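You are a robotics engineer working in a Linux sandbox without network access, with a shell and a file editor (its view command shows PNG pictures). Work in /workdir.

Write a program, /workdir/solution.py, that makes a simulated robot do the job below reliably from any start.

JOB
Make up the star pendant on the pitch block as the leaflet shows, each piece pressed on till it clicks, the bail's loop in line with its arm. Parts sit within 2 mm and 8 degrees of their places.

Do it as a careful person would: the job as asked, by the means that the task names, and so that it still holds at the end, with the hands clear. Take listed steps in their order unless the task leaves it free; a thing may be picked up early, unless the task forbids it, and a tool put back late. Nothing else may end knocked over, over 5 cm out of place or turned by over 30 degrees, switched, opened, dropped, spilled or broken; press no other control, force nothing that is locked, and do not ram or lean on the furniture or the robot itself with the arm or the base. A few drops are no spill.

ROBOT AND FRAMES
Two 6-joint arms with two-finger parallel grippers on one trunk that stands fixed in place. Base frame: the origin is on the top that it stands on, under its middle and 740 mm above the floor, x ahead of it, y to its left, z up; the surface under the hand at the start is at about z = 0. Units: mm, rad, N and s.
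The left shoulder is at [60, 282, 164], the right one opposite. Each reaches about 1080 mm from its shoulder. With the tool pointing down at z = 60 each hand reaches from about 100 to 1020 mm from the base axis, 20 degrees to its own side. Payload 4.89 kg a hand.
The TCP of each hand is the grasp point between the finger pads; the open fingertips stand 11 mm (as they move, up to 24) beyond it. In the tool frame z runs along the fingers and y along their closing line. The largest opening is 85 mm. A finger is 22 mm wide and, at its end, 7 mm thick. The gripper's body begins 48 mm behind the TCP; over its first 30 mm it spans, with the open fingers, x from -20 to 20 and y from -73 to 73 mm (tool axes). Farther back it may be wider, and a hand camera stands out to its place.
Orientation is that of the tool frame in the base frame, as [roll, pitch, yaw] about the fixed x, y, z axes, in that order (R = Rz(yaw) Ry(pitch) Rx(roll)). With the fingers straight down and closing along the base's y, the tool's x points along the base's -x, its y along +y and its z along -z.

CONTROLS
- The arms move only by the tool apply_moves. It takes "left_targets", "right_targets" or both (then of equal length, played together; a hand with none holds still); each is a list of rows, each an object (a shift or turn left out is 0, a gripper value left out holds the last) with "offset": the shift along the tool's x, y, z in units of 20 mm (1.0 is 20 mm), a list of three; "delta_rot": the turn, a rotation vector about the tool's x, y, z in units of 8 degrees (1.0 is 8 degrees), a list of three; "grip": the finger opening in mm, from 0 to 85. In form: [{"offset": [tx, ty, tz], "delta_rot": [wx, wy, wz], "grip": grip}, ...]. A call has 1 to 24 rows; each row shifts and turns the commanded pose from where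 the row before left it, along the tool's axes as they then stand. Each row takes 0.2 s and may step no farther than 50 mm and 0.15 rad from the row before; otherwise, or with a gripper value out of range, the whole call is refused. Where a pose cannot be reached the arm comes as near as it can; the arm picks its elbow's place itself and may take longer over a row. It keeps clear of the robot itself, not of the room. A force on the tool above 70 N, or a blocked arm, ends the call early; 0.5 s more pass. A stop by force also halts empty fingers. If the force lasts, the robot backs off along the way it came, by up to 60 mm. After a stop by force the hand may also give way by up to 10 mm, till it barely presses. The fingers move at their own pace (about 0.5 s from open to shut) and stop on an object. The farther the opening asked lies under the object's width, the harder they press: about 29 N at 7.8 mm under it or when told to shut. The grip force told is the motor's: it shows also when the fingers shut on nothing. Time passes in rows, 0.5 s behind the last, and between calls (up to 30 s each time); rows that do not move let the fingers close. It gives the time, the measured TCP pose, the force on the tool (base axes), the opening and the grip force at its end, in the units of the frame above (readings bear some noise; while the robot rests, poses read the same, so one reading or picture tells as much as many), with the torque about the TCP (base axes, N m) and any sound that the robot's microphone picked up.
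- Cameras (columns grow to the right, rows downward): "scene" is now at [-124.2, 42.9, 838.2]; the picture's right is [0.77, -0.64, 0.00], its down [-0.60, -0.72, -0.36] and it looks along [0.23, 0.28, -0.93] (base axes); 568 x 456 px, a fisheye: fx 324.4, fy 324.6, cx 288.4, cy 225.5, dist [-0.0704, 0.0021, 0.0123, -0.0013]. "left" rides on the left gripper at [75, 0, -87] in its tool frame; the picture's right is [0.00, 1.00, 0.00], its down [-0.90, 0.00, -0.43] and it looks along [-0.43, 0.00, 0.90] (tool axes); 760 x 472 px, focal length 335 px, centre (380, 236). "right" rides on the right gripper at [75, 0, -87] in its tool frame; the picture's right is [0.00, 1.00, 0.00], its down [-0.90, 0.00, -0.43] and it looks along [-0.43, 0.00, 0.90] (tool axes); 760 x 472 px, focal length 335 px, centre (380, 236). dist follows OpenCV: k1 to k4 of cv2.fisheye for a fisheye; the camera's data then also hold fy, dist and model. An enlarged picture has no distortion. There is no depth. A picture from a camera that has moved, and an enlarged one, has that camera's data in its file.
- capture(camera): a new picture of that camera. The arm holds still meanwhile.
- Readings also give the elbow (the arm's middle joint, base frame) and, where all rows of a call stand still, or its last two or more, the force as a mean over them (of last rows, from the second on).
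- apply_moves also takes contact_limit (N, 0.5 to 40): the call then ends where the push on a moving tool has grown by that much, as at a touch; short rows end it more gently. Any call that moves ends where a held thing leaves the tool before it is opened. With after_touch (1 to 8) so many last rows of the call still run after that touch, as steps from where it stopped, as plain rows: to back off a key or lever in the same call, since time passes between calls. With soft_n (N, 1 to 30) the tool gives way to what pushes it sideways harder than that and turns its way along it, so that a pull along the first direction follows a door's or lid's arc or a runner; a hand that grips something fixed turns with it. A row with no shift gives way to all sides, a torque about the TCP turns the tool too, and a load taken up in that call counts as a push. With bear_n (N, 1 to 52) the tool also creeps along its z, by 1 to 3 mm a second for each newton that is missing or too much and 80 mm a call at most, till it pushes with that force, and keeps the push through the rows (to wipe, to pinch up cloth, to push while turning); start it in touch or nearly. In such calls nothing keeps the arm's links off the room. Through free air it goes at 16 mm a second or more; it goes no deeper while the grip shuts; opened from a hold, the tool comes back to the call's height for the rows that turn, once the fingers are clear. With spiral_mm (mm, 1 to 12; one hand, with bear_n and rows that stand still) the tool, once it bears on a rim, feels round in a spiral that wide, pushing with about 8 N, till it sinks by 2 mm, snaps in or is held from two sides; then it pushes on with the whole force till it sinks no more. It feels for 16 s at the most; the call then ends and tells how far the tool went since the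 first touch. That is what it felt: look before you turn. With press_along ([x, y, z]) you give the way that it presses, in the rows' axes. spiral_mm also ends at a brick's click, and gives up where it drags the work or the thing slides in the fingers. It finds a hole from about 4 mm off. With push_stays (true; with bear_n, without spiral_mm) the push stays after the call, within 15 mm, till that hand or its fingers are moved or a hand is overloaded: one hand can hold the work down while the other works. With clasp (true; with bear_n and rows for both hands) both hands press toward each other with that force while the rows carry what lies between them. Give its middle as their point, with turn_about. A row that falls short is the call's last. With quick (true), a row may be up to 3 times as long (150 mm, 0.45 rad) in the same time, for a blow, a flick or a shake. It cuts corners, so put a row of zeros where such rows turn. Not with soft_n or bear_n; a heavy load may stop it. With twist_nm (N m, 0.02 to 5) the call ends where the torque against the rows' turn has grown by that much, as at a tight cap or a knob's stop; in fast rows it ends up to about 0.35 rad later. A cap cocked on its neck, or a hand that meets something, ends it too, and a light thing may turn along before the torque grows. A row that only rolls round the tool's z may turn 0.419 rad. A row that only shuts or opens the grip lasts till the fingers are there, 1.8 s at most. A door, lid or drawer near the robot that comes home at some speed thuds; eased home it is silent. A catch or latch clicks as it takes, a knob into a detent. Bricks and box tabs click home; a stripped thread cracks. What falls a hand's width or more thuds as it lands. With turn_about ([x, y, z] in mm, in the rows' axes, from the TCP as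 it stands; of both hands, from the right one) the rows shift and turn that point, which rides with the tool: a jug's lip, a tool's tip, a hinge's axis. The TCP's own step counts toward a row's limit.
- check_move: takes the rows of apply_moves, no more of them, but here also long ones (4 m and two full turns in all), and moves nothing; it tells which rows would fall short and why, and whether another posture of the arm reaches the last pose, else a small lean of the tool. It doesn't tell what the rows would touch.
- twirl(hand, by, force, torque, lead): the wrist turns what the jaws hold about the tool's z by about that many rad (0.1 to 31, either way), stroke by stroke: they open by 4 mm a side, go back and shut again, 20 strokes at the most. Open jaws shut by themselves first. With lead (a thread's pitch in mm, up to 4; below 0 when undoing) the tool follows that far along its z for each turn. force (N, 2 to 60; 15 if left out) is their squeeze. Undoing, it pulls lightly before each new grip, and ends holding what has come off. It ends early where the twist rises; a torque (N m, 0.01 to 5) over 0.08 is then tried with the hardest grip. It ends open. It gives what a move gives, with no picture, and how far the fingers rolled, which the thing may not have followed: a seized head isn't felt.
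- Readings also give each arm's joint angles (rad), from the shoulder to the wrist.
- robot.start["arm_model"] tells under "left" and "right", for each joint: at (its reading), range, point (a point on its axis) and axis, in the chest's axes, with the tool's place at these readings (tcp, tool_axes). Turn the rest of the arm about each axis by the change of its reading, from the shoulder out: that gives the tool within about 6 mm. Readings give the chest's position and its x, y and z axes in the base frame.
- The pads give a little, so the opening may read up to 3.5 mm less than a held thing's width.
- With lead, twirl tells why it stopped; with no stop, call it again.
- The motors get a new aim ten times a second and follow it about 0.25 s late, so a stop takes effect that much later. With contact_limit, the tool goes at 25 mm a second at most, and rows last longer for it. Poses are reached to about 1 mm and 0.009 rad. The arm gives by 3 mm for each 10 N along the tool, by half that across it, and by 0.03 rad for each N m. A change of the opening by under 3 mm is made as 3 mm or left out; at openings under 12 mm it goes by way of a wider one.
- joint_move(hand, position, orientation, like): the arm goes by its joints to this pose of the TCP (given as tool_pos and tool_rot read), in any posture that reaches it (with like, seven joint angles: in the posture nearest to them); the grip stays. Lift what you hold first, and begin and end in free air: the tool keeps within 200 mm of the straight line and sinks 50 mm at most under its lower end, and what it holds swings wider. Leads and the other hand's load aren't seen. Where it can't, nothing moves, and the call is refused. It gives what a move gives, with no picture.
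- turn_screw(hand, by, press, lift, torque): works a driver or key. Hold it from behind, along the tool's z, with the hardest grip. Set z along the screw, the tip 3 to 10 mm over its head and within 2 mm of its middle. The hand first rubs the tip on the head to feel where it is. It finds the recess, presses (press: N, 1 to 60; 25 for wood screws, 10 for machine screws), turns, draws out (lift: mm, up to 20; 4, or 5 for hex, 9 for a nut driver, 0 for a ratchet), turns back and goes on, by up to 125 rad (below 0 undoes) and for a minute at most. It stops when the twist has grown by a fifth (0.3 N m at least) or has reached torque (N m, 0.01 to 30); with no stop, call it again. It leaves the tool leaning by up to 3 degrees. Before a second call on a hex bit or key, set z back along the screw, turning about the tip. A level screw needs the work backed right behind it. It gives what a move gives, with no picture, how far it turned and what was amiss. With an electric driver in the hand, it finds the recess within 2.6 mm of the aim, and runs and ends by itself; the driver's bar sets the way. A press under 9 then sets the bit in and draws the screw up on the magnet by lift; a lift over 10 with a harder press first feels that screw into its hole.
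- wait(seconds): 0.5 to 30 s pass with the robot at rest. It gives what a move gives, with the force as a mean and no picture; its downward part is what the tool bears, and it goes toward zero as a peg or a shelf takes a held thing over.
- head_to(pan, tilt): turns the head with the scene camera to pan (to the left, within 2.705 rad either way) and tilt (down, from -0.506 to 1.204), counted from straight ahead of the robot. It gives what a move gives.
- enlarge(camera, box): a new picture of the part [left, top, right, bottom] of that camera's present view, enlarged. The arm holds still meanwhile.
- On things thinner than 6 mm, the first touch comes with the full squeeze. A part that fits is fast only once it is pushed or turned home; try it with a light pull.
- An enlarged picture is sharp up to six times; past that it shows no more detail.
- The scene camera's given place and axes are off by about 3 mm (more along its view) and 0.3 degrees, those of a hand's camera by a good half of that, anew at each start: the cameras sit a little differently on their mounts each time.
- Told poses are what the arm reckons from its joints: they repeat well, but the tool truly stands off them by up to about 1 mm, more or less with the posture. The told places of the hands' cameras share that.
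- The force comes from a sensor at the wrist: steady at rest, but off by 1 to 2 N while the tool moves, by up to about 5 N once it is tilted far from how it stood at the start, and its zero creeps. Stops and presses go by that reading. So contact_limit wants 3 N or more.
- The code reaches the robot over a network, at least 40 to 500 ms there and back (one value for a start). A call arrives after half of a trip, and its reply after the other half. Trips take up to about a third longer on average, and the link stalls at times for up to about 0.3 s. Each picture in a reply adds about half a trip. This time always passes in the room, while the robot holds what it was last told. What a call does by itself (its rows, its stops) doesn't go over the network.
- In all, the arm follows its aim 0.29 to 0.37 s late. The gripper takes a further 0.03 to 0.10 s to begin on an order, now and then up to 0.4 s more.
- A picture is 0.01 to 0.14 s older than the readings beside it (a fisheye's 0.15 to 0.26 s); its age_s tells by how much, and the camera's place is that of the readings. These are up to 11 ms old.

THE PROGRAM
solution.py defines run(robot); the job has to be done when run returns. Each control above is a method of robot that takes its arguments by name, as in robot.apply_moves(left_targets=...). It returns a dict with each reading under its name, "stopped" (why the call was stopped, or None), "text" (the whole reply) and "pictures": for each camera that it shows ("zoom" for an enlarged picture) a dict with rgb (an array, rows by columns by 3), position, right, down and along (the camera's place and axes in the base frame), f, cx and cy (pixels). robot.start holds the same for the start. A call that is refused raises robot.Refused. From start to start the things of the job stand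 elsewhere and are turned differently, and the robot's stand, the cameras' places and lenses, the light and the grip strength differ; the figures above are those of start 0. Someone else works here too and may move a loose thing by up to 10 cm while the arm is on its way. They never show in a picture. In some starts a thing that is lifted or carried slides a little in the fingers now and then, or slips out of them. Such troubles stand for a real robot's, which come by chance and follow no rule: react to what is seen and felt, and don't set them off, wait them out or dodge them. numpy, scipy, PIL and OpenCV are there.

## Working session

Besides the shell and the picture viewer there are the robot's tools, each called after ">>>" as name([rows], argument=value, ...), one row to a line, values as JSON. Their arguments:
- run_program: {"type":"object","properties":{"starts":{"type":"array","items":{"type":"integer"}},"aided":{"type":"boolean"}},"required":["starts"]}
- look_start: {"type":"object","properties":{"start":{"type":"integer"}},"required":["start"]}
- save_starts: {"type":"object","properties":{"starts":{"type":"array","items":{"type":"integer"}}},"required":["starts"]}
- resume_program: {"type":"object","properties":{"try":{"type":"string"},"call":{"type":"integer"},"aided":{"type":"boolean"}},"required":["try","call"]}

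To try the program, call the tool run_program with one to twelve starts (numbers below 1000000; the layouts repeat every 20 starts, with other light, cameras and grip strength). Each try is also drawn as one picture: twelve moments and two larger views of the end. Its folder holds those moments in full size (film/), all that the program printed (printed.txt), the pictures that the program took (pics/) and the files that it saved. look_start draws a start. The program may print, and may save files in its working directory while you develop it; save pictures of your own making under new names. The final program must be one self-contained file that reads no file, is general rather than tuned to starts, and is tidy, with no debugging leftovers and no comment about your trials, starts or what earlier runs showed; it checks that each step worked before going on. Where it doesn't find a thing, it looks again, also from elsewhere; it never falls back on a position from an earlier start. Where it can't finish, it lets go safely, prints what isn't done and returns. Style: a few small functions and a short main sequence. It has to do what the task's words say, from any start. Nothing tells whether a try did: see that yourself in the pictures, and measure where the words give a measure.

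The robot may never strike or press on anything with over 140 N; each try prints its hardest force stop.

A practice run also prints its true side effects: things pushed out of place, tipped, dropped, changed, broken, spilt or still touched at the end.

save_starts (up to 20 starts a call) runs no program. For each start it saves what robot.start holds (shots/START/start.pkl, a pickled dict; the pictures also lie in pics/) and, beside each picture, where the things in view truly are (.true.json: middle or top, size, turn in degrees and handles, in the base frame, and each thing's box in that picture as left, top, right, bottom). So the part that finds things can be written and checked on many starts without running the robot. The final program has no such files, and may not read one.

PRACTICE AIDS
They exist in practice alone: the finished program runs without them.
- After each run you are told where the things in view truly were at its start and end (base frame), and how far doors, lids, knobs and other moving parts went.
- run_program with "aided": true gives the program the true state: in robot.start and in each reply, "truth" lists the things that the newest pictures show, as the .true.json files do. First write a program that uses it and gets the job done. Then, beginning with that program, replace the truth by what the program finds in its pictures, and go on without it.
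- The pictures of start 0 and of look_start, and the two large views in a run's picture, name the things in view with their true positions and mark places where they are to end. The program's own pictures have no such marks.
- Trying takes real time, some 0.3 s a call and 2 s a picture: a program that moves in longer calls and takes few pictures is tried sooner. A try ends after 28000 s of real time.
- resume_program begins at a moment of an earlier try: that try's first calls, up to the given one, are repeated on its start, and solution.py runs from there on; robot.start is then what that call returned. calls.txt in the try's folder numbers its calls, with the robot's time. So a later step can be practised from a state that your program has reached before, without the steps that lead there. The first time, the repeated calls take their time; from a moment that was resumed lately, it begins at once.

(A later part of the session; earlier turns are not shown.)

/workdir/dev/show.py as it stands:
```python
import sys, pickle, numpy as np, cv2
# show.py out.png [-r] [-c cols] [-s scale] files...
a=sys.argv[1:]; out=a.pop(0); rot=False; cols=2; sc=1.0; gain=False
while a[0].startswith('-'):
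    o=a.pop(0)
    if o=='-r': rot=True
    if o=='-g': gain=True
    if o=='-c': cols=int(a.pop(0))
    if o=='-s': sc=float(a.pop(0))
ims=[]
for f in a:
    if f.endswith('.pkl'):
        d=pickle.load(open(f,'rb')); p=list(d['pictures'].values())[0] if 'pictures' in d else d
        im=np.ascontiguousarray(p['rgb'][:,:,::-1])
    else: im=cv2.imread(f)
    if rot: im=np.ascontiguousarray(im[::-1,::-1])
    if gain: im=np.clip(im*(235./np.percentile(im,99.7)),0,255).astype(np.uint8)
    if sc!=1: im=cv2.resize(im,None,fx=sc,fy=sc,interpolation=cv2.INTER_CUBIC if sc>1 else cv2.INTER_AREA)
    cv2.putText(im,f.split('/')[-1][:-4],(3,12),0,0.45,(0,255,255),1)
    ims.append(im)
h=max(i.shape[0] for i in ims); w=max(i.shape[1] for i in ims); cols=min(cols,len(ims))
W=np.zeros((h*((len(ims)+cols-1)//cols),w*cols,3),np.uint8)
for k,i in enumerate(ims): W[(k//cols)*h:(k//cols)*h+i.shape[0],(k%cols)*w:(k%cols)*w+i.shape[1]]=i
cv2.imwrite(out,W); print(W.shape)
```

```bash
cd /workdir; ls runs; cat runs/008_start0/printed.txt
```

```text
002_start1
003_start0
004_start0
004_start1
005_start10
005_start2
005_start3
005_start4
005_start5
005_start6
005_start7
005_start8
005_start9
006_start11
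006_start12
006_start13
006_start14
006_start15
006_start16
006_start17
006_start18
006_start19
007_start0
008_start0
008_start1
SHORT [326.23619098 343.         123.18516526] [331.5 343.  127.9] , tilt: [0.876, 1.201]
SHORT [297.9616939  343.         125.58096225] [331.3 343.  127.8] , tilt: [0.876, 1.201]
SHORT [319.43046821 359.43046821 123.18516526] [330.4 343.8 127.8] , tilt: [0.876, 1.201]
SHORT [303.         366.23619098 123.18516526] [330.5 343.8 127.8] , tilt: [0.876, 1.201]
SHORT [319.43046821 326.56953179 123.18516526] [330.4 343.8 127.8] , tilt: [0.876, 1.201]
SHORT [303.         319.76380902 123.18516526] [330.4 343.8 127.8] , tilt: [0.876, 1.201]
SHORT [ 300. -150.  200.] [330.4 343.8 127.8] , tilt: [0.876, 1.201]
85 85.3
50 49.9
25 25.2
12 12.0
0 0.0
SHORT [ 300. -250.   40.] [330.8 344.3 127.6] , tilt: [0.876, 1.201]
right_tool_pos: [330.8, 344.3, 127.6]
right_tool_rot: [3.138, -0.056, -3.098]
right_ft_force: [1.0, -0.3, -0.4]
right_torque: [0.06, 0.11, 0.0]
right_width: 20.0
right_gripper_force: 0.0
right_joint angles: [1.049, 0.848, 0.0, 0.909, 1.731, 1.522, 1.005]
right_elbow: [213.0, -140.0, 444.8]
right joints allow a turn about the tool's z of: [1.92, -4.014]
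chest position: [0.1, 0.0, 164.1]
chest axes: [[1.0, 0.0, 0.0], [0.0, 1.0, 0.0], [0.0, 0.0, 1.0]]
head pan, tilt: [0.876, 1.201]
SHORT [ 300. -250.   15.] [330.8 344.3 127.6] , tilt: [0.876, 1.201]
[330.8 344.3 127.6] [ 1.1 -0.3 -0.4] [0.83, -0.26, -0.36]
SHORT [ 300. -250.   32.] [330.8 344.3 127.6] , tilt: [0.876, 1.201]
right_tool_pos: [330.8, 344.3, 127.6]
right_tool_rot: [3.138, -0.056, -3.098]
right_ft_force: [0.8, -0.4, -0.4]
right_torque: [0.07, 0.1, 0.0]
right_width: 20.0
right_gripper_force: 0.0
right_joint angles: [1.049, 0.848, 0.0, 0.909, 1.731, 1.522, 1.005]
right_elbow: [213.0, -140.0, 444.8]
right joints allow a turn about the tool's z of: [1.92, -4.014]
chest position: [0.1, 0.0, 164.1]
chest axes: [[1.0, 0.0, 0.0], [0.0, 1.0, 0.0], [0.0, 0.0, 1.0]]
head pan, tilt: [0.876, 1.201]
SHORT [ 300. -250.   15.] [330.8 344.3 127.6] , tilt: [0.876, 1.201]
[330.8 344.3 127.6] [ 0.7 -0.2 -0.5] [0.82, -0.27, -0.36]
SHORT [ 300. -250.   32.] [330.8 344.3 127.6] , tilt: [0.876, 1.201]
SHORT [ 300. -250.  100.] [330.8 344.3 127.6] , tilt: [0.876, 1.201]
```

```bash
cd /workdir; ls runs/008_start0/film; python3 dev/show.py pics/a.png -c 3 $(ls runs/008_start0/film/* | sed -n '4p;6p;9p')
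```

```text
00_0s.png
01_17s.png
02_34s.png
03_46s.png
04_64s.png
05_81s.png
06_98s.png
07_121s.png
08_155s.png
09_178s.png
10_213s.png
11_237s.png
(400, 1920, 3)
```

View /workdir/pics/a.png

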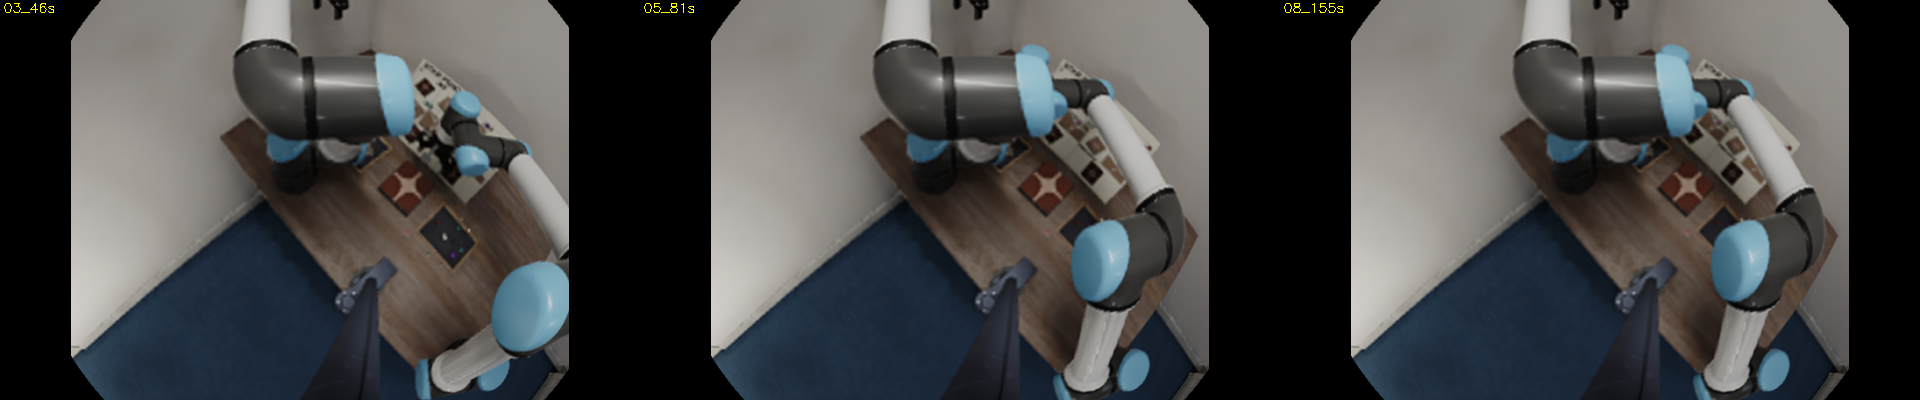

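```bash
cd /workdir; cat > dev/an.py <<'EOF'
import numpy as np, cv2, pickle, glob
from scipy.spatial.transform import Rotation as Rot
np.set_printoptions(precision=3, suppress=True, linewidth=200)
def load(f):
    d = pickle.load(open(f, 'rb')); p = dict(list(d['pictures'].values())[0])
    p['M'] = np.column_stack([p['right'], p['down'], p['along']]); p['c'] = np.array(p['position'])
    U, _, Vt = np.linalg.svd(p['M']); p['M'] = U @ Vt
    for k in ('tool', 'joints', 'cmd', 'truth'):
        if k in d: p[k] = d[k]
    return p
def proj(p, X):
    q = (np.asarray(X, float) - p['c']) @ p['M']
    return np.stack([p['cx'] + p['f'] * q[..., 0] / q[..., 2], p['cy'] + p['f'] * q[..., 1] / q[..., 2]], -1)
def back(p, uv, z):
    uv = np.asarray(uv, float)
    d = np.stack([(uv[..., 0] - p['cx']) / p['f'], (uv[..., 1] - p['cy']) / p['f'], np.ones(uv.shape[:-1])], -1) @ p['M'].T
    return p['c'] + d * ((z - p['c'][2]) / d[..., 2])[..., None]
def rect(p, o, yaw, half, res, z):
    """top view: columns along the frame's x, rows along -y"""
    xs = np.arange(-half[0], half[0] + 1e-6, res); ys = np.arange(half[1], -half[1] - 1e-6, -res)
    gx, gy = np.meshgrid(xs, ys); c, s = np.cos(yaw), np.sin(yaw)
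    X = np.stack([o[0] + c * gx - s * gy, o[1] + s * gx + c * gy, np.full(gx.shape, z)], -1)
    uv = proj(p, X).astype(np.float32) - 0.5
    return cv2.remap(p['rgb'], uv[..., 0], uv[..., 1], cv2.INTER_CUBIC)
def out(name, im): cv2.imwrite('/workdir/pics/' + name + '.png', np.ascontiguousarray(im[..., ::-1]) if im.ndim == 3 else im)
EOF
cd dev; python3 -c "
from an import *
b=load('../runs/008_start1/b0.pkl'); s=load('../runs/008_start1/s0.pkl')
A=rect(b,[303,115],np.radians(-83),(75,85),0.2,24); B=rect(s,[300,307],np.radians(-90),(75,85),0.2,15)
out('a',np.hstack([A,B]))
for k in range(13):
    p=load(f'../runs/008_start1/b{k}.pkl'); t,R=p['tool']; print(k,R.T@(p['c']-t),(R.T@p['M'])[:,2],t-p['cmd'][0],Rot.from_matrix(R@p['cmd'][1].T).as_rotvec(),p['rgb'].mean())
"
```

```text
0 [ 75.405  -0.817 -86.625] [-0.43  -0.     0.903] [0.173 0.1   0.347] [-0.002 -0.002  0.001] 92.53176572256913
1 [ 75.5   -0.72 -86.5 ] [-0.431 -0.001  0.903] [0.664 0.3   0.515] [0.    0.    0.001] 85.59860801367826
2 [ 75.858  -0.686 -86.715] [-0.43  -0.     0.903] [0.538 0.4   0.219] [-0.002  0.002  0.001] 78.78462960898008
3 [ 76.123  -0.31  -86.553] [-0.431 -0.     0.903] [0.17  0.47  0.215] [ 0.002 -0.001 -0.004] 83.12672650906929
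4 [ 75.655   0.281 -86.703] [-0.429 -0.     0.903] [ 0.     0.164 -0.085] [ 0.004 -0.001 -0.002] 83.9172901798989
5 [ 75.584   0.398 -86.17 ] [-0.429  0.     0.904] [ 0.5    0.373 -0.053] [ 0.006 -0.002 -0.003] 85.10818465655665
6 [ 76.243   0.764 -87.021] [-0.429 -0.     0.903] [0.2   0.683 0.071] [-0.    -0.003 -0.003] 91.17258121468926
7 [ 74.851  -0.873 -86.656] [-0.43   0.     0.903] [0.27  0.03  0.315] [ 0.003 -0.005 -0.   ] 102.78110875706214
8 [ 73.925  -0.448 -86.752] [-0.43  -0.     0.903] [ 0.2    0.936 -0.285] [-0.002 -0.006 -0.002] 97.89633697591437
9 [ 74.16   -0.488 -86.964] [-0.431  0.     0.902] [-0.2    0.527  0.247] [ 0.002 -0.004 -0.003] 108.32530478739221
10 [ 75.496  -0.96  -86.604] [-0.43  -0.     0.903] [ 0.1  0.9 -0.2] [ 0.004 -0.    -0.004] 89.11905107047279
11 [ 75.396  -0.859 -86.804] [-0.43  -0.     0.903] [ 0.1    0.8   -0.208] [ 0.004 -0.    -0.004] 72.7045402170681
12 [ 75.498  -0.709 -86.603] [-0.431 -0.001  0.903] [ 0.145 -0.1    0.528] [ 0.004 -0.    -0.002] 87.97064841659233
```

View /workdir/pics/a.png

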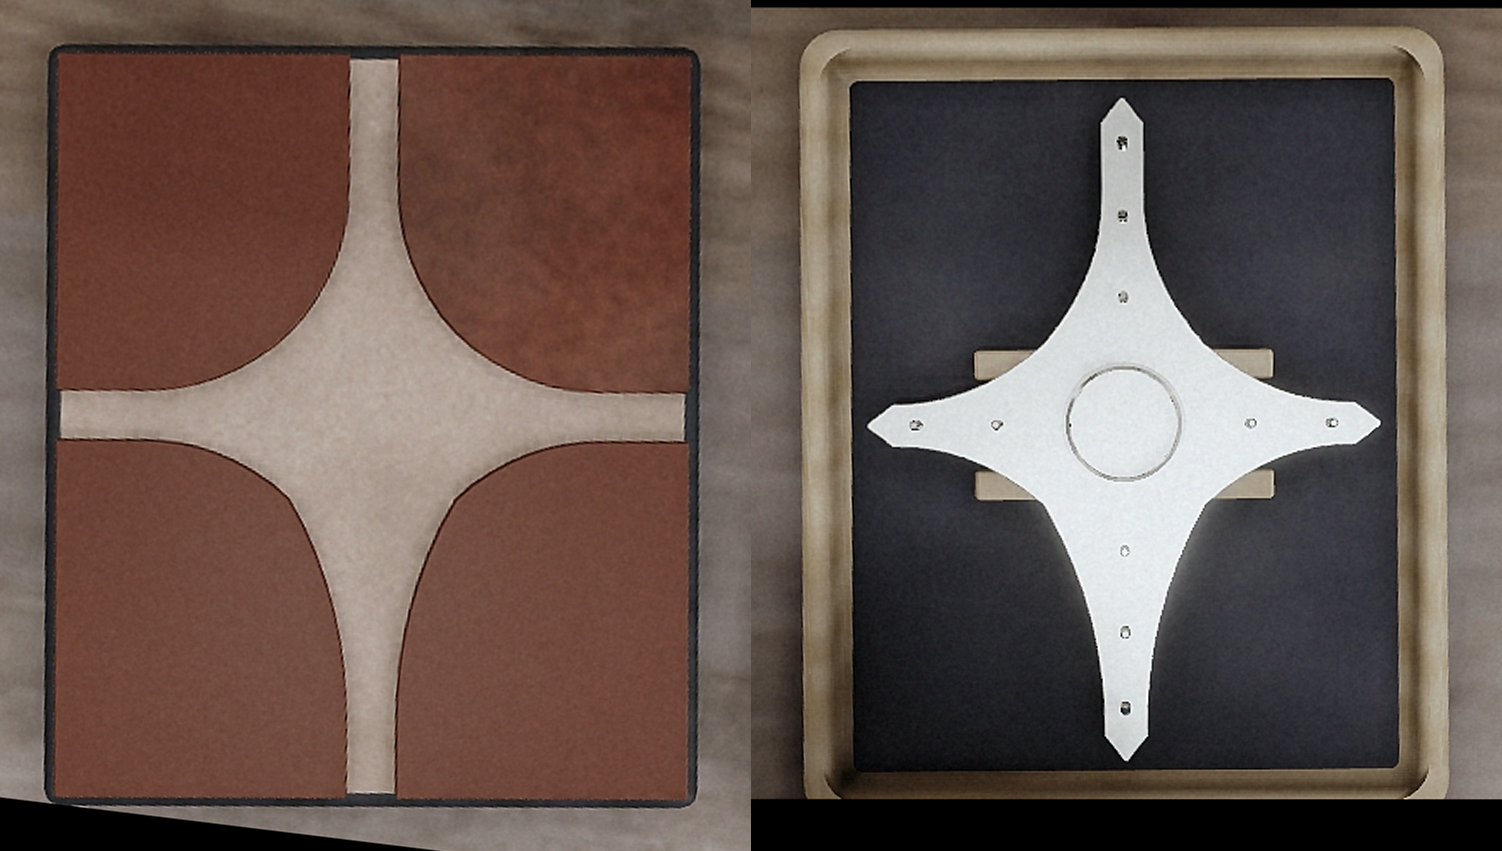

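```bash
cd /workdir/dev; cat > ba.py <<'EOF'
from an import *
from scipy.optimize import least_squares
from scipy.interpolate import CubicSpline
from scipy.ndimage import map_coordinates, gaussian_filter1d
import sys
# recess quadrant curves in polar-like param: points (x,y), x>0
UP = np.array([[4.9,72],[4.9,60],[4.9,50],[4.9,44],[5.6,38],[8,30.5],[11.5,23],[16.5,16.3],[23,11.3],[30.5,7.3],[38,5.2],[44,4.9],[52,4.9],[60,4.9]])
LO1 = np.array([[60,-4.9],[52,-4.9],[44,-4.9],[38,-5.2],[30.5,-7.3],[23,-11.3],[16.5,-16.3]])
LO2 = np.array([[16.5,-16.3],[12.7,-24],[9.5,-32],[7.2,-41],[5.6,-50],[4.9,-58],[4.9,-65],[4.9,-73]])
def samp(C, n):
    t = np.r_[0, np.cumsum(np.linalg.norm(np.diff(C, axis=0), axis=1))]
    cs = CubicSpline(t, C); s = np.linspace(1, t[-1] - 1, n); d = cs(s, 1); d /= np.linalg.norm(d, axis=1)[:, None]
    return cs(s), np.c_[-d[:, 1], d[:, 0]]
def ctrl_normals(C):
    d = np.gradient(C, axis=0); d /= np.linalg.norm(d, axis=1)[:, None]; return np.c_[-d[:, 1], d[:, 0]]
CS = [UP, LO1, LO2]; NS = [ctrl_normals(C) for C in CS]; NC = sum(len(C) for C in CS)
def outline(sh):
    P, N = [], []; k = 0
    for C, n, m in zip(CS, NS, (60, 25, 35)):
        p, nn = samp(C + n * sh[k:k + len(C), None], m); k += len(C); P += [p, p * [-1, 1]]; N += [nn, nn * [-1, 1]]
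    return np.vstack(P), np.vstack(N)
def cam(v, x, mode):
    if mode == 'told': c, M = v['c'], v['M']
    else:
        t, R = v['tool']; M = v['M']; al = np.array([-0.43, 0, 0.903]); al /= np.linalg.norm(al)
        M0 = np.column_stack([[0, 1, 0], np.cross(al, [0, 1, 0]), al])
        c = t + M @ M0.T @ [75, 0, -87]
    return dict(v, c=c + M @ x[:3], M=M @ Rot.from_rotvec(x[3:6] / 200).as_matrix(), f=v['f'] * (1 + x[6] / 200))
def world(P, N, b, c):
    R = Rot.from_rotvec([b[5] / 200, b[6] / 200, 0]).as_matrix() @ Rot.from_euler('z', b[3] / 100).as_matrix()
    Q = np.c_[P, np.zeros(len(P))] @ R.T + b[:3]; n = np.c_[N, np.zeros(len(P))] @ R.T
    far = ((c - Q) * n).sum(1) < 0
    Q[far, 2] -= b[4]
    return Q, n
def run(d, b0, mode, free_f=False, free_tilt=False, verbose=True):
    V = [load(f'{d}/b{k}.pkl') for k in range(13)]
    for v in V: v['g'] = cv2.GaussianBlur(np.log(v['rgb'][..., 1].astype(np.float32) + 3), (0, 0), 0.8)
    x = np.r_[np.zeros(7), b0, 2, 0, 0, np.zeros(NC)]
    for reach in (3.5, 1.5, 0.8, 0.6):
        P, N = outline(x[14:]); obs = []
        for v in V:
            w = cam(v, x, mode); Q, n = world(P, N, x[7:14], w['c'])
            s = np.arange(-reach, reach + 1e-6, 0.05)
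            uv = proj(w, Q[:, None] + n[:, None] * s[None, :, None])
            prof = np.exp(map_coordinates(v['g'], [uv[..., 1] - .5, uv[..., 0] - .5], order=1, cval=np.nan))
            g = -gaussian_filter1d(prof, 2, axis=1, order=1, mode='nearest'); ok = np.isfinite(g).all(1); g = np.nan_to_num(g)
            i = g.argmax(1); ok &= g.max(1) > 0.3 * np.median(g.max(1))
            obs.append((ok, uv[np.arange(len(P)), i]))
        def res(x, split=False):
            P, N = outline(x[14:]); r = []
            for v, (ok, uv) in zip(V, obs):
                w = cam(v, x, mode); Q, n = world(P, N, x[7:14], w['c'])
                a = proj(w, Q); t = proj(w, Q + np.cross(n, [0, 0, 1])) - a; sc = np.linalg.norm(t, axis=1)
                e = (t[:, 0] * (uv - a)[:, 1] - t[:, 1] * (uv - a)[:, 0]) / sc * np.linalg.norm(Q - w['c'], axis=1) / w['f']
                r.append(e[ok])
            if split: return r
            return np.r_[np.concatenate(r), x[14:] * 0.05, x[6] * (0.01 if free_f else 100), x[12:14] * (0.01 if free_tilt else 100)]
        x = least_squares(res, x, loss='soft_l1', f_scale=0.1, max_nfev=15).x
    r = res(x, True)
    print(mode, 'cam', x[:7], 'blk', x[7:14], 'rms', np.array([np.median(abs(e)) for e in r]))
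    return x, V
if __name__ == '__main__':
    for d, b in (('../runs/008_start0', [312, 141, 24, np.radians(-87) * 100]), ('../runs/008_start1', [303, 115, 24, np.radians(-83) * 100])):
        for mode in ('told', 'tool'):
            x, V = run(d, b, mode)
        x, V = run(d, b, 'tool', True, True)
        x, V = run(d, b, 'told', True, True)
EOF
time python3 ba.py
```

```text
told cam [ 0.069 -2.009 -1.897 -0.218  0.901  0.881 -0.   ] blk [ 312.832  140.885   22.793 -151.756    1.46     0.       0.   ] rms [0.095 0.072 0.211 0.117 0.132 0.062 0.197 0.062 0.111 0.2   0.113 0.084 0.072]
tool cam [ 0.293 -2.068 -2.034 -0.265  0.758  0.239  0.   ] blk [ 313.303  141.513   23.325 -151.467    1.448   -0.       0.   ] rms [0.101 0.086 0.264 0.06  0.078 0.058 0.081 0.052 0.074 0.102 0.063 0.077 0.084]
tool cam [ 0.297 -2.119 -2.168 -0.296  0.762  0.192  0.203] blk [ 312.977  141.496   23.288 -151.447    1.436   -0.164    0.218] rms [0.098 0.055 0.266 0.061 0.058 0.061 0.088 0.052 0.058 0.104 0.059 0.087 0.086]
told cam [ 0.037 -1.551  0.306  0.04   0.934  0.877 -2.824] blk [ 312.404  140.85    23.122 -151.747    1.481    0.143    0.504] rms [0.099 0.089 0.246 0.11  0.12  0.058 0.128 0.057 0.138 0.147 0.079 0.084 0.088]
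told cam [-0.165 -0.93   2.38  -0.472 -0.566 -0.143  0.   ] blk [ 304.393  114.845   22.483 -145.322    1.511   -0.      -0.   ] rms [0.152 0.104 0.098 0.075 0.062 0.101 0.098 0.101 0.093 0.114 0.171 0.084 0.094]
tool cam [ 0.072 -0.737  1.63  -0.493 -0.685 -0.233 -0.   ] blk [ 304.789  115.766   23.404 -145.295    1.59    -0.      -0.   ] rms [0.159 0.099 0.096 0.052 0.272 0.054 0.107 0.088 0.116 0.099 0.189 0.084 0.066]
tool cam [ 0.099 -0.518  2.845 -0.368 -0.71  -0.305 -1.492] blk [ 304.805  115.764   23.543 -145.274    1.601   -0.241   -0.109] rms [0.146 0.096 0.097 0.056 0.263 0.056 0.093 0.096 0.115 0.104 0.186 0.083 0.095]
told cam [-0.117 -1.079  1.629 -0.561 -0.596 -0.194  0.941] blk [ 304.547  114.871   22.417 -145.313    1.53    -0.304   -0.28 ] rms [0.16  0.107 0.09  0.064 0.086 0.1   0.107 0.094 0.096 0.112 0.153 0.088 0.075]
real	0m31.802s
user	0m53.410s
sys	0m0.243s
```

```bash
cd /workdir/dev; cat > ba2.py <<'EOF'
from ba import *
for d, b in (('../runs/008_start0', [312, 141, 24, np.radians(-87) * 100]), ('../runs/008_start1', [303, 115, 24, np.radians(-83) * 100])):
    x, V = run(d, b, 'tool')
    pickle.dump(x, open(d + '/ba.pk', 'wb'))
    P, N = outline(x[14:])
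    for k, v in enumerate(V):
        w = cam(v, x, 'tool'); Q, n = world(P, N, x[7:14], w['c'])
        s = np.arange(-.8, .81, 0.025)
        uv = proj(w, Q[:, None] + n[:, None] * s[None, :, None])
        prof = np.exp(map_coordinates(v['g'], [uv[..., 1] - .5, uv[..., 0] - .5], order=1, cval=np.nan))
        g = -gaussian_filter1d(prof, 4, axis=1, order=1, mode='nearest'); ok = np.isfinite(g).all(1); e = s[np.nan_to_num(g).argmax(1)]
        r = Q - x[7:10]
        A = np.c_[n[:, :2], (r[:, 0] * n[:, 1] - r[:, 1] * n[:, 0]) / 100, (r * n).sum(1) / 200, np.ones(len(n))]
        sol = least_squares(lambda y: (A @ y - e)[ok], np.zeros(5), loss='soft_l1', f_scale=.05)
        t, R = v['tool']; al = np.array([-0.43, 0, 0.903]); al /= np.linalg.norm(al); M0 = np.column_stack([[0, 1, 0], np.cross(al, [0, 1, 0]), al])
        print(k, sol.x, round(np.median(abs(sol.fun)), 3), 'told-nom', v['c'] - (t + v['M'] @ M0.T @ [75, 0, -87]), Rot.from_matrix(v['M'] @ M0.T @ R.T).as_rotvec()*1000, v['joints'])
EOF
python3 ba2.py
```

```text
tool cam [ 0.293 -2.068 -2.034 -0.265  0.758  0.239  0.   ] blk [ 313.303  141.513   23.325 -151.467    1.448   -0.       0.   ] rms [0.101 0.086 0.264 0.06  0.078 0.058 0.081 0.052 0.074 0.102 0.063 0.077 0.084]
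0 [-0.097  0.064 -0.008  0.41  -0.04 ] 0.058 told-nom [-0.585 -0.886 -0.452] [-1.941 -0.1    0.455] [0.792, 0.466, 0.0, 1.473, 1.756, 1.384, 0.773]
1 [-0.014 -0.086 -0.013 -0.131  0.012] 0.058 told-nom [-0.757 -0.503 -0.263] [-1.091 -0.49  -0.518] [0.899, 0.396, 0.0, 1.662, 2.058, 1.573, 0.895]
2 [-0.146 -0.362 -0.001  0.177 -0.026] 0.075 told-nom [-0.688 -0.64  -0.442] [-0.793  0.496  0.508] [1.023, 0.347, 0.0, 1.794, 2.283, 1.791, 1.005]
3 [-0.049  0.076 -0.013 -0.043  0.021] 0.043 told-nom [-0.876 -0.744 -0.53 ] [-0.115  1.4    0.803] [0.925, 0.421, 0.0, 1.628, 2.051, 1.571, 0.14]
4 [-0.043  0.001 -0.007 -0.277 -0.004] 0.068 told-nom [-0.501 -0.78  -0.596] [-0.619  1.461  0.325] [0.951, 0.421, 0.0, 1.628, 2.051, 1.569, -0.623]
5 [ 0.028  0.021  0.01  -0.092 -0.005] 0.058 told-nom [-0.651 -0.659 -0.492] [-0.692  0.094 -0.004] [1.026, 0.581, 0.0, 1.283, 1.641, 1.705, -0.532]
6 [ 0.087  0.051 -0.043  0.483 -0.019] 0.075 told-nom [-0.778 -0.436 -0.502] [-0.933  0.32   0.188] [0.819, 0.251, 0.0, 1.984, 2.494, 1.337, -0.726]
7 [-0.002  0.028  0.033 -0.213  0.031] 0.048 told-nom [-0.754 -0.543 -0.028] [-1.91   0.576  0.446] [0.888, 0.358, 0.0, 1.717, 2.073, 1.567, 1.677]
8 [ 0.002  0.02   0.007 -0.133  0.005] 0.075 told-nom [-0.86  -0.454 -0.311] [-2.179  0.717 -0.315] [0.904, 0.328, 0.0, 1.761, 2.093, 1.567, 2.473]
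9 [ 0.15  -0.05  -0.016 -0.056  0.007] 0.062 told-nom [-0.742 -0.737 -0.445] [-2.233  1.432 -0.332] [0.798, 0.169, 0.0, 1.99, 2.349, 1.391, 2.384]
10 [ 0.015 -0.019  0.019  0.016 -0.002] 0.051 told-nom [-0.901 -0.687 -0.587] [-1.371  1.167  0.176] [0.834, 0.463, 0.0, 1.602, 2.065, 1.569, 0.836]
11 [ 0.008 -0.045  0.002  0.355 -0.016] 0.081 told-nom [-0.733 -0.491 -0.714] [-1.371  1.526  0.126] [1.035, 0.25, 0.0, 1.677, 1.929, 1.569, 1.037]
12 [ 0.025  0.074  0.005 -0.005 -0.011] 0.074 told-nom [-0.913 -0.546 -0.297] [-0.898  1.302  0.171] [0.925, 0.424, 0.0, 1.737, 2.162, 1.569, 0.927]
tool cam [ 0.072 -0.737  1.63  -0.493 -0.685 -0.233 -0.   ] blk [ 304.789  115.766   23.404 -145.295    1.59    -0.      -0.   ] rms [0.159 0.099 0.096 0.052 0.272 0.054 0.107 0.088 0.116 0.099 0.189 0.084 0.066]
0 [ 0.214  0.095 -0.008  0.335 -0.032] 0.049 told-nom [-0.433 -0.817 -0.231] [-0.312 -0.523  0.672] [0.775, 0.407, 0.0, 1.559, 1.777, 1.391, 0.757]
1 [ 0.093 -0.079 -0.044 -0.005  0.002] 0.058 told-nom [-0.436 -0.807 -0.445] [-1.808 -0.736  0.931] [0.883, 0.339, 0.0, 1.744, 2.082, 1.571, 0.881]
2 [ 0.022 -0.138 -0.087  0.236 -0.019] 0.064 told-nom [-0.76  -0.719 -0.502] [-0.478  0.079 -0.004] [1.014, 0.293, 0.0, 1.868, 2.299, 1.791, 0.997]
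3 [-0.075 -0.014 -0.022  0.013  0.   ] 0.04 told-nom [-0.568 -0.936 -0.398] [-0.062 -1.037  1.5  ] [0.909, 0.363, 0.0, 1.71, 2.077, 1.571, 0.127]
4 [-0.198 -0.322 -0.013 -0.001  0.   ] 0.062 told-nom [-0.292 -0.725 -0.362] [-0.827 -0.272  0.44 ] [0.937, 0.361, 0.0, 1.714, 2.079, 1.569, -0.63]
5 [ 0.003 -0.003 -0.027  0.104 -0.024] 0.055 told-nom [-0.441 -0.932 -0.733] [-1.534  0.019  0.786] [1.016, 0.515, 0.0, 1.386, 1.682, 1.705, -0.538]
6 [ 0.064  0.154  0.018  0.917 -0.042] 0.077 told-nom [-0.756 -1.205 -0.467] [-0.594 -0.505  0.175] [0.796, 0.194, 0.0, 2.059, 2.512, 1.333, -0.74]
7 [-0.067 -0.072  0.014 -0.122  0.019] 0.043 told-nom [-0.499 -0.706 -0.351] [-0.095  0.146  0.452] [0.874, 0.298, 0.0, 1.803, 2.107, 1.573, 1.66]
8 [ 0.088  0.151 -0.    -0.163  0.024] 0.066 told-nom [-0.427 -1.071 -0.252] [0.037 0.849 1.271] [0.892, 0.274, 0.0, 1.838, 2.114, 1.576, 2.463]
9 [-0.116 -0.045  0.059 -0.018  0.011] 0.055 told-nom [-0.452 -0.921 -0.198] [-1.167  0.125  1.014] [0.773, 0.108, 0.0, 2.061, 2.36, 1.386, 2.363]
10 [-0.055  0.313 -0.051  0.038  0.013] 0.051 told-nom [-0.446 -0.91  -0.353] [-0.827 -0.618  1.581] [0.817, 0.407, 0.0, 1.688, 2.096, 1.569, 0.82]
11 [-0.068  0.066  0.018  0.066 -0.015] 0.075 told-nom [-0.404 -0.847 -0.203] [-1.249  0.053  1.587] [1.025, 0.188, 0.0, 1.756, 1.946, 1.569, 1.028]
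12 [ 0.054 -0.009 -0.024  0.04   0.01 ] 0.075 told-nom [-0.434 -0.842 -0.343] [-1.254 -0.752 -0.343] [0.909, 0.368, 0.0, 1.82, 2.19, 1.569, 0.911]
```

```bash
cd /workdir/dev; cat > ba3.py <<'EOF'
from ba import *
for d, s0 in (('../runs/008_start0', [303, 343, 15, np.radians(-91) * 100]), ('../runs/008_start1', [300, 307, 15, np.radians(-90) * 100])):
    x = pickle.load(open(d + '/ba.pk', 'rb'))
    k = 0
    for C, n in zip(CS, NS): print(np.round(C + n * x[14 + k:14 + k + len(C), None], 2).tolist()); k += len(C)
    P, N = outline(x[14:])
    keep = (abs(P[:, 0]) < 44) & (P[:, 1] < 58) & (P[:, 1] > -60); P, N = P[keep], N[keep]
    V = [load(f'{d}/s{k}.pkl') for k in (0, 1)]
    y = np.r_[s0, -0.6]
    for reach in (3.5, 1.5, .6, .5):
        obs = []
        for v in V:
            w = cam(v, x, 'tool'); Q, n = world(P + N * y[4], N, np.r_[y[:4], 0, 0, 0], w['c'])
            s = np.arange(-reach, reach + 1e-6, 0.025)
            uv = proj(w, Q[:, None] + n[:, None] * s[None, :, None])
            prof = map_coordinates(cv2.GaussianBlur(v['rgb'][..., 2].astype(np.float32), (0, 0), .8), [uv[..., 1] - .5, uv[..., 0] - .5], order=1, cval=np.nan)
            g = -gaussian_filter1d(prof, 2, axis=1, order=1, mode='nearest'); ok = np.isfinite(g).all(1); i = np.nan_to_num(g).argmax(1)
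            obs.append((w, ok, uv[np.arange(len(P)), i]))
        def res(y):
            r = []
            for w, ok, uv in obs:
                Q, n = world(P + N * y[4], N, np.r_[y[:4], 0, 0, 0], w['c'])
                r.append(((back(w, uv, y[2]) - Q) * n).sum(1)[ok])
            return np.concatenate(r)
        so = least_squares(res, y, loss='soft_l1', f_scale=.1); y = so.x
    print(y, np.percentile(abs(so.fun), [50, 90, 99]))
    w = obs[0][0]
    im = rect(w, y[:2], y[3] / 100, (55, 72), 0.08, y[2]).copy()
    for p in P + N * y[4]: cv2.circle(im, (int(round((p[0] + 55) / .08)), int(round((72 - p[1]) / .08))), 1, (255, 0, 0), -1)
    top = rect(w, y[:2], y[3] / 100, (55, 72), 0.04, y[2] + 4)
    tiles = []
    for px, py in [(0, 56.5), (0, 41.5), (0, 25.5), (0, -25.5), (0, -41.5), (0, -56.5), (25.5, 0), (41.5, 0), (-25.5, 0), (-41.5, 0)]:
        u, vv = int((px + 55) / .04), int((72 - py) / .04); t = top[vv - 75:vv + 76, u - 75:u + 76].copy(); t[75, ::4] = (255, 0, 0); t[::4, 75] = (255, 0, 0); tiles.append(t)
    globals()['T' + d[-1]] = np.hstack(tiles)
    # tips
    g = rect(w, y[:2], y[3] / 100, (55, 72), 0.1, y[2])[..., 2] > 130
    ys, xs = np.nonzero(g[:, 500:600]); print('tips', 72 - ys.min() * .1, 72 - ys.max() * .1, np.nonzero(g[720])[0][[0, -1]] * .1 - 55)
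    print([(yy, round(g[int((72 - yy) / .1), 450:650].sum() * .05, 2)) for yy in (64, 62, 61, 60, 59, 58, -60, -61, -62, -63, -64, -66)])
out('a', np.vstack([T0, T1]))
EOF
python3 ba3.py
```

```text
[[4.68, 72.0], [4.67, 60.0], [4.68, 50.0], [4.75, 43.99], [5.46, 37.97], [7.75, 30.4], [11.59, 23.05], [16.83, 16.63], [23.25, 11.69], [30.77, 7.95], [38.13, 5.92], [44.01, 5.36], [52.0, 5.27], [60.0, 5.29]]
[[60.0, -4.02], [52.0, -4.07], [43.98, -4.14], [37.92, -4.75], [30.36, -6.94], [22.7, -10.83], [16.25, -15.98]]
[[16.28, -16.19], [12.24, -23.8], [9.15, -31.89], [6.69, -40.89], [5.28, -49.96], [4.76, -57.99], [4.7, -65.0], [4.65, -73.0]]
[ 303.167  343.069   14.039 -159.532   -0.456] [0.074 0.175 0.264]
tips 65.4 -66.20000000000002 [-50.7  50.6]
[(64, np.float64(1.35)), (62, np.float64(2.95)), (61, np.float64(3.7)), (60, np.float64(4.1)), (59, np.float64(4.1)), (58, np.float64(3.8)), (-60, np.float64(0.0)), (-61, np.float64(0.0)), (-62, np.float64(0.0)), (-63, np.float64(0.0)), (-64, np.float64(0.0)), (-66, np.float64(0.1))]
[[4.64, 72.0], [4.62, 60.0], [4.63, 50.0], [4.7, 43.99], [5.39, 37.95], [7.65, 30.36], [11.5, 23.0], [16.74, 16.54], [23.16, 11.56], [30.7, 7.79], [38.08, 5.67], [44.0, 5.1], [52.0, 5.05], [60.0, 5.01]]
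[[60.0, -4.18], [52.0, -4.2], [43.99, -4.29], [37.94, -4.89], [30.41, -7.09], [22.78, -10.96], [16.34, -16.09]]
[[16.32, -16.21], [12.34, -23.84], [9.21, -31.91], [6.73, -40.9], [5.26, -49.95], [4.73, -57.99], [4.66, -65.0], [4.66, -73.0]]
[ 300.287  307.552   14.371 -156.334   -0.412] [0.087 0.201 0.299]
tips 69.7 -66.6 [-54.5  51.2]
[(64, np.float64(1.5)), (62, np.float64(3.0)), (61, np.float64(3.85)), (60, np.float64(4.15)), (59, np.float64(4.15)), (58, np.float64(4.15)), (-60, np.float64(4.3)), (-61, np.float64(4.3)), (-62, np.float64(4.0)), (-63, np.float64(3.2)), (-64, np.float64(2.35)), (-66, np.float64(0.85))]
```

View /workdir/pics/a.png

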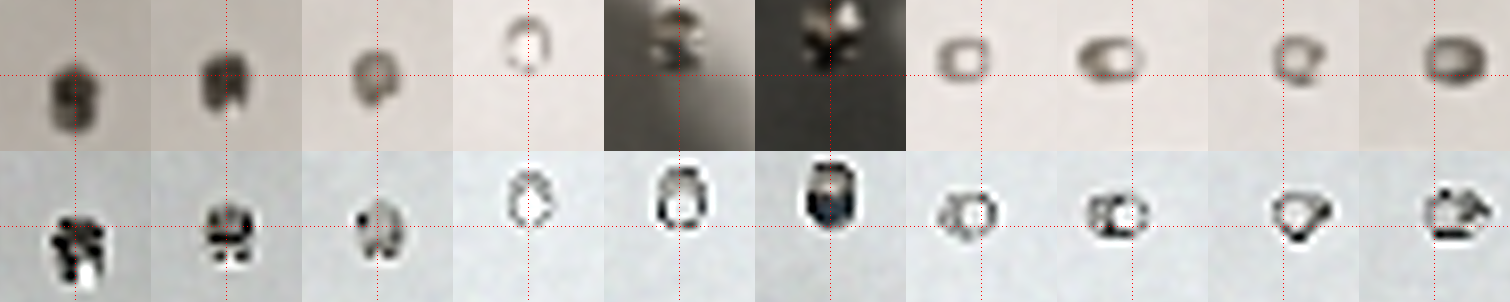

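```bash
cd /workdir/dev; cat > dims.py <<'EOF'
from ba import *
x = pickle.load(open('../runs/008_start0/ba.pk', 'rb'))
def calv(f):
    v = load(f); v['c'] = v['c'] + [0.75, 0.63, 0.43]
    return dict(v, c=v['c'] + v['M'] @ x[:3], M=v['M'] @ Rot.from_rotvec(x[3:6] / 200).as_matrix())
def grid(im, res, half):
    im = np.clip(im * (240. / np.percentile(im, 99.5)), 0, 255); im = (255 * (im / 255) ** .7).astype(np.uint8).copy()
    n = int(round(1 / res))
    im[::n, ::n] = (0, 255, 0); im[::5 * n, ::2] = (0, 255, 255); im[::2, ::5 * n] = (0, 255, 255)
    return im
def siderect(v, o, res, half):
    # plane through o facing the camera horizontally
    d = o - v['c']; d[2] = 0; d /= np.linalg.norm(d); e = np.array([d[1], -d[0], 0])
    a, b = np.meshgrid(np.arange(-half, half + 1e-6, res), np.arange(half + 5, -half + 5 - 1e-6, -res))
    uv = proj(v, o + a[..., None] * e + b[..., None] * [0, 0, 1]).astype(np.float32) - .5
    return cv2.remap(v['rgb'], uv[..., 0], uv[..., 1], cv2.INTER_CUBIC)
D = '../runs/007_start0/'
T = [rect(calv(D + 'moon_top.pkl'), [210.5, -64.5], np.radians(-147 - 90), (15, 15), .05, 4.5),
     rect(calv(D + 'bail_top.pkl'), [292.5, -64.5], np.radians(-121 - 90), (15, 15), .05, 8.5),
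     rect(calv(D + 'garn_top.pkl'), [207.5, 31.5], 0, (15, 15), .05, 7.5),
     rect(calv(D + 'ball_top.pkl'), [218.5, -120.5], 0, (15, 15), .05, 3.5),
     siderect(calv(D + 'garn_side.pkl'), np.array([207.5, 31.5, -0.5]), .05, 15),
     siderect(calv(D + 'amet_side.pkl'), np.array([267.5, -125.5, 5.5]), .05, 15)]
T = [grid(t, .05, 15) for t in T]
out('a', np.vstack([np.hstack(T[:3]), np.hstack(T[3:])]))
EOF
python3 dims.py
```

```text
(no output)
```

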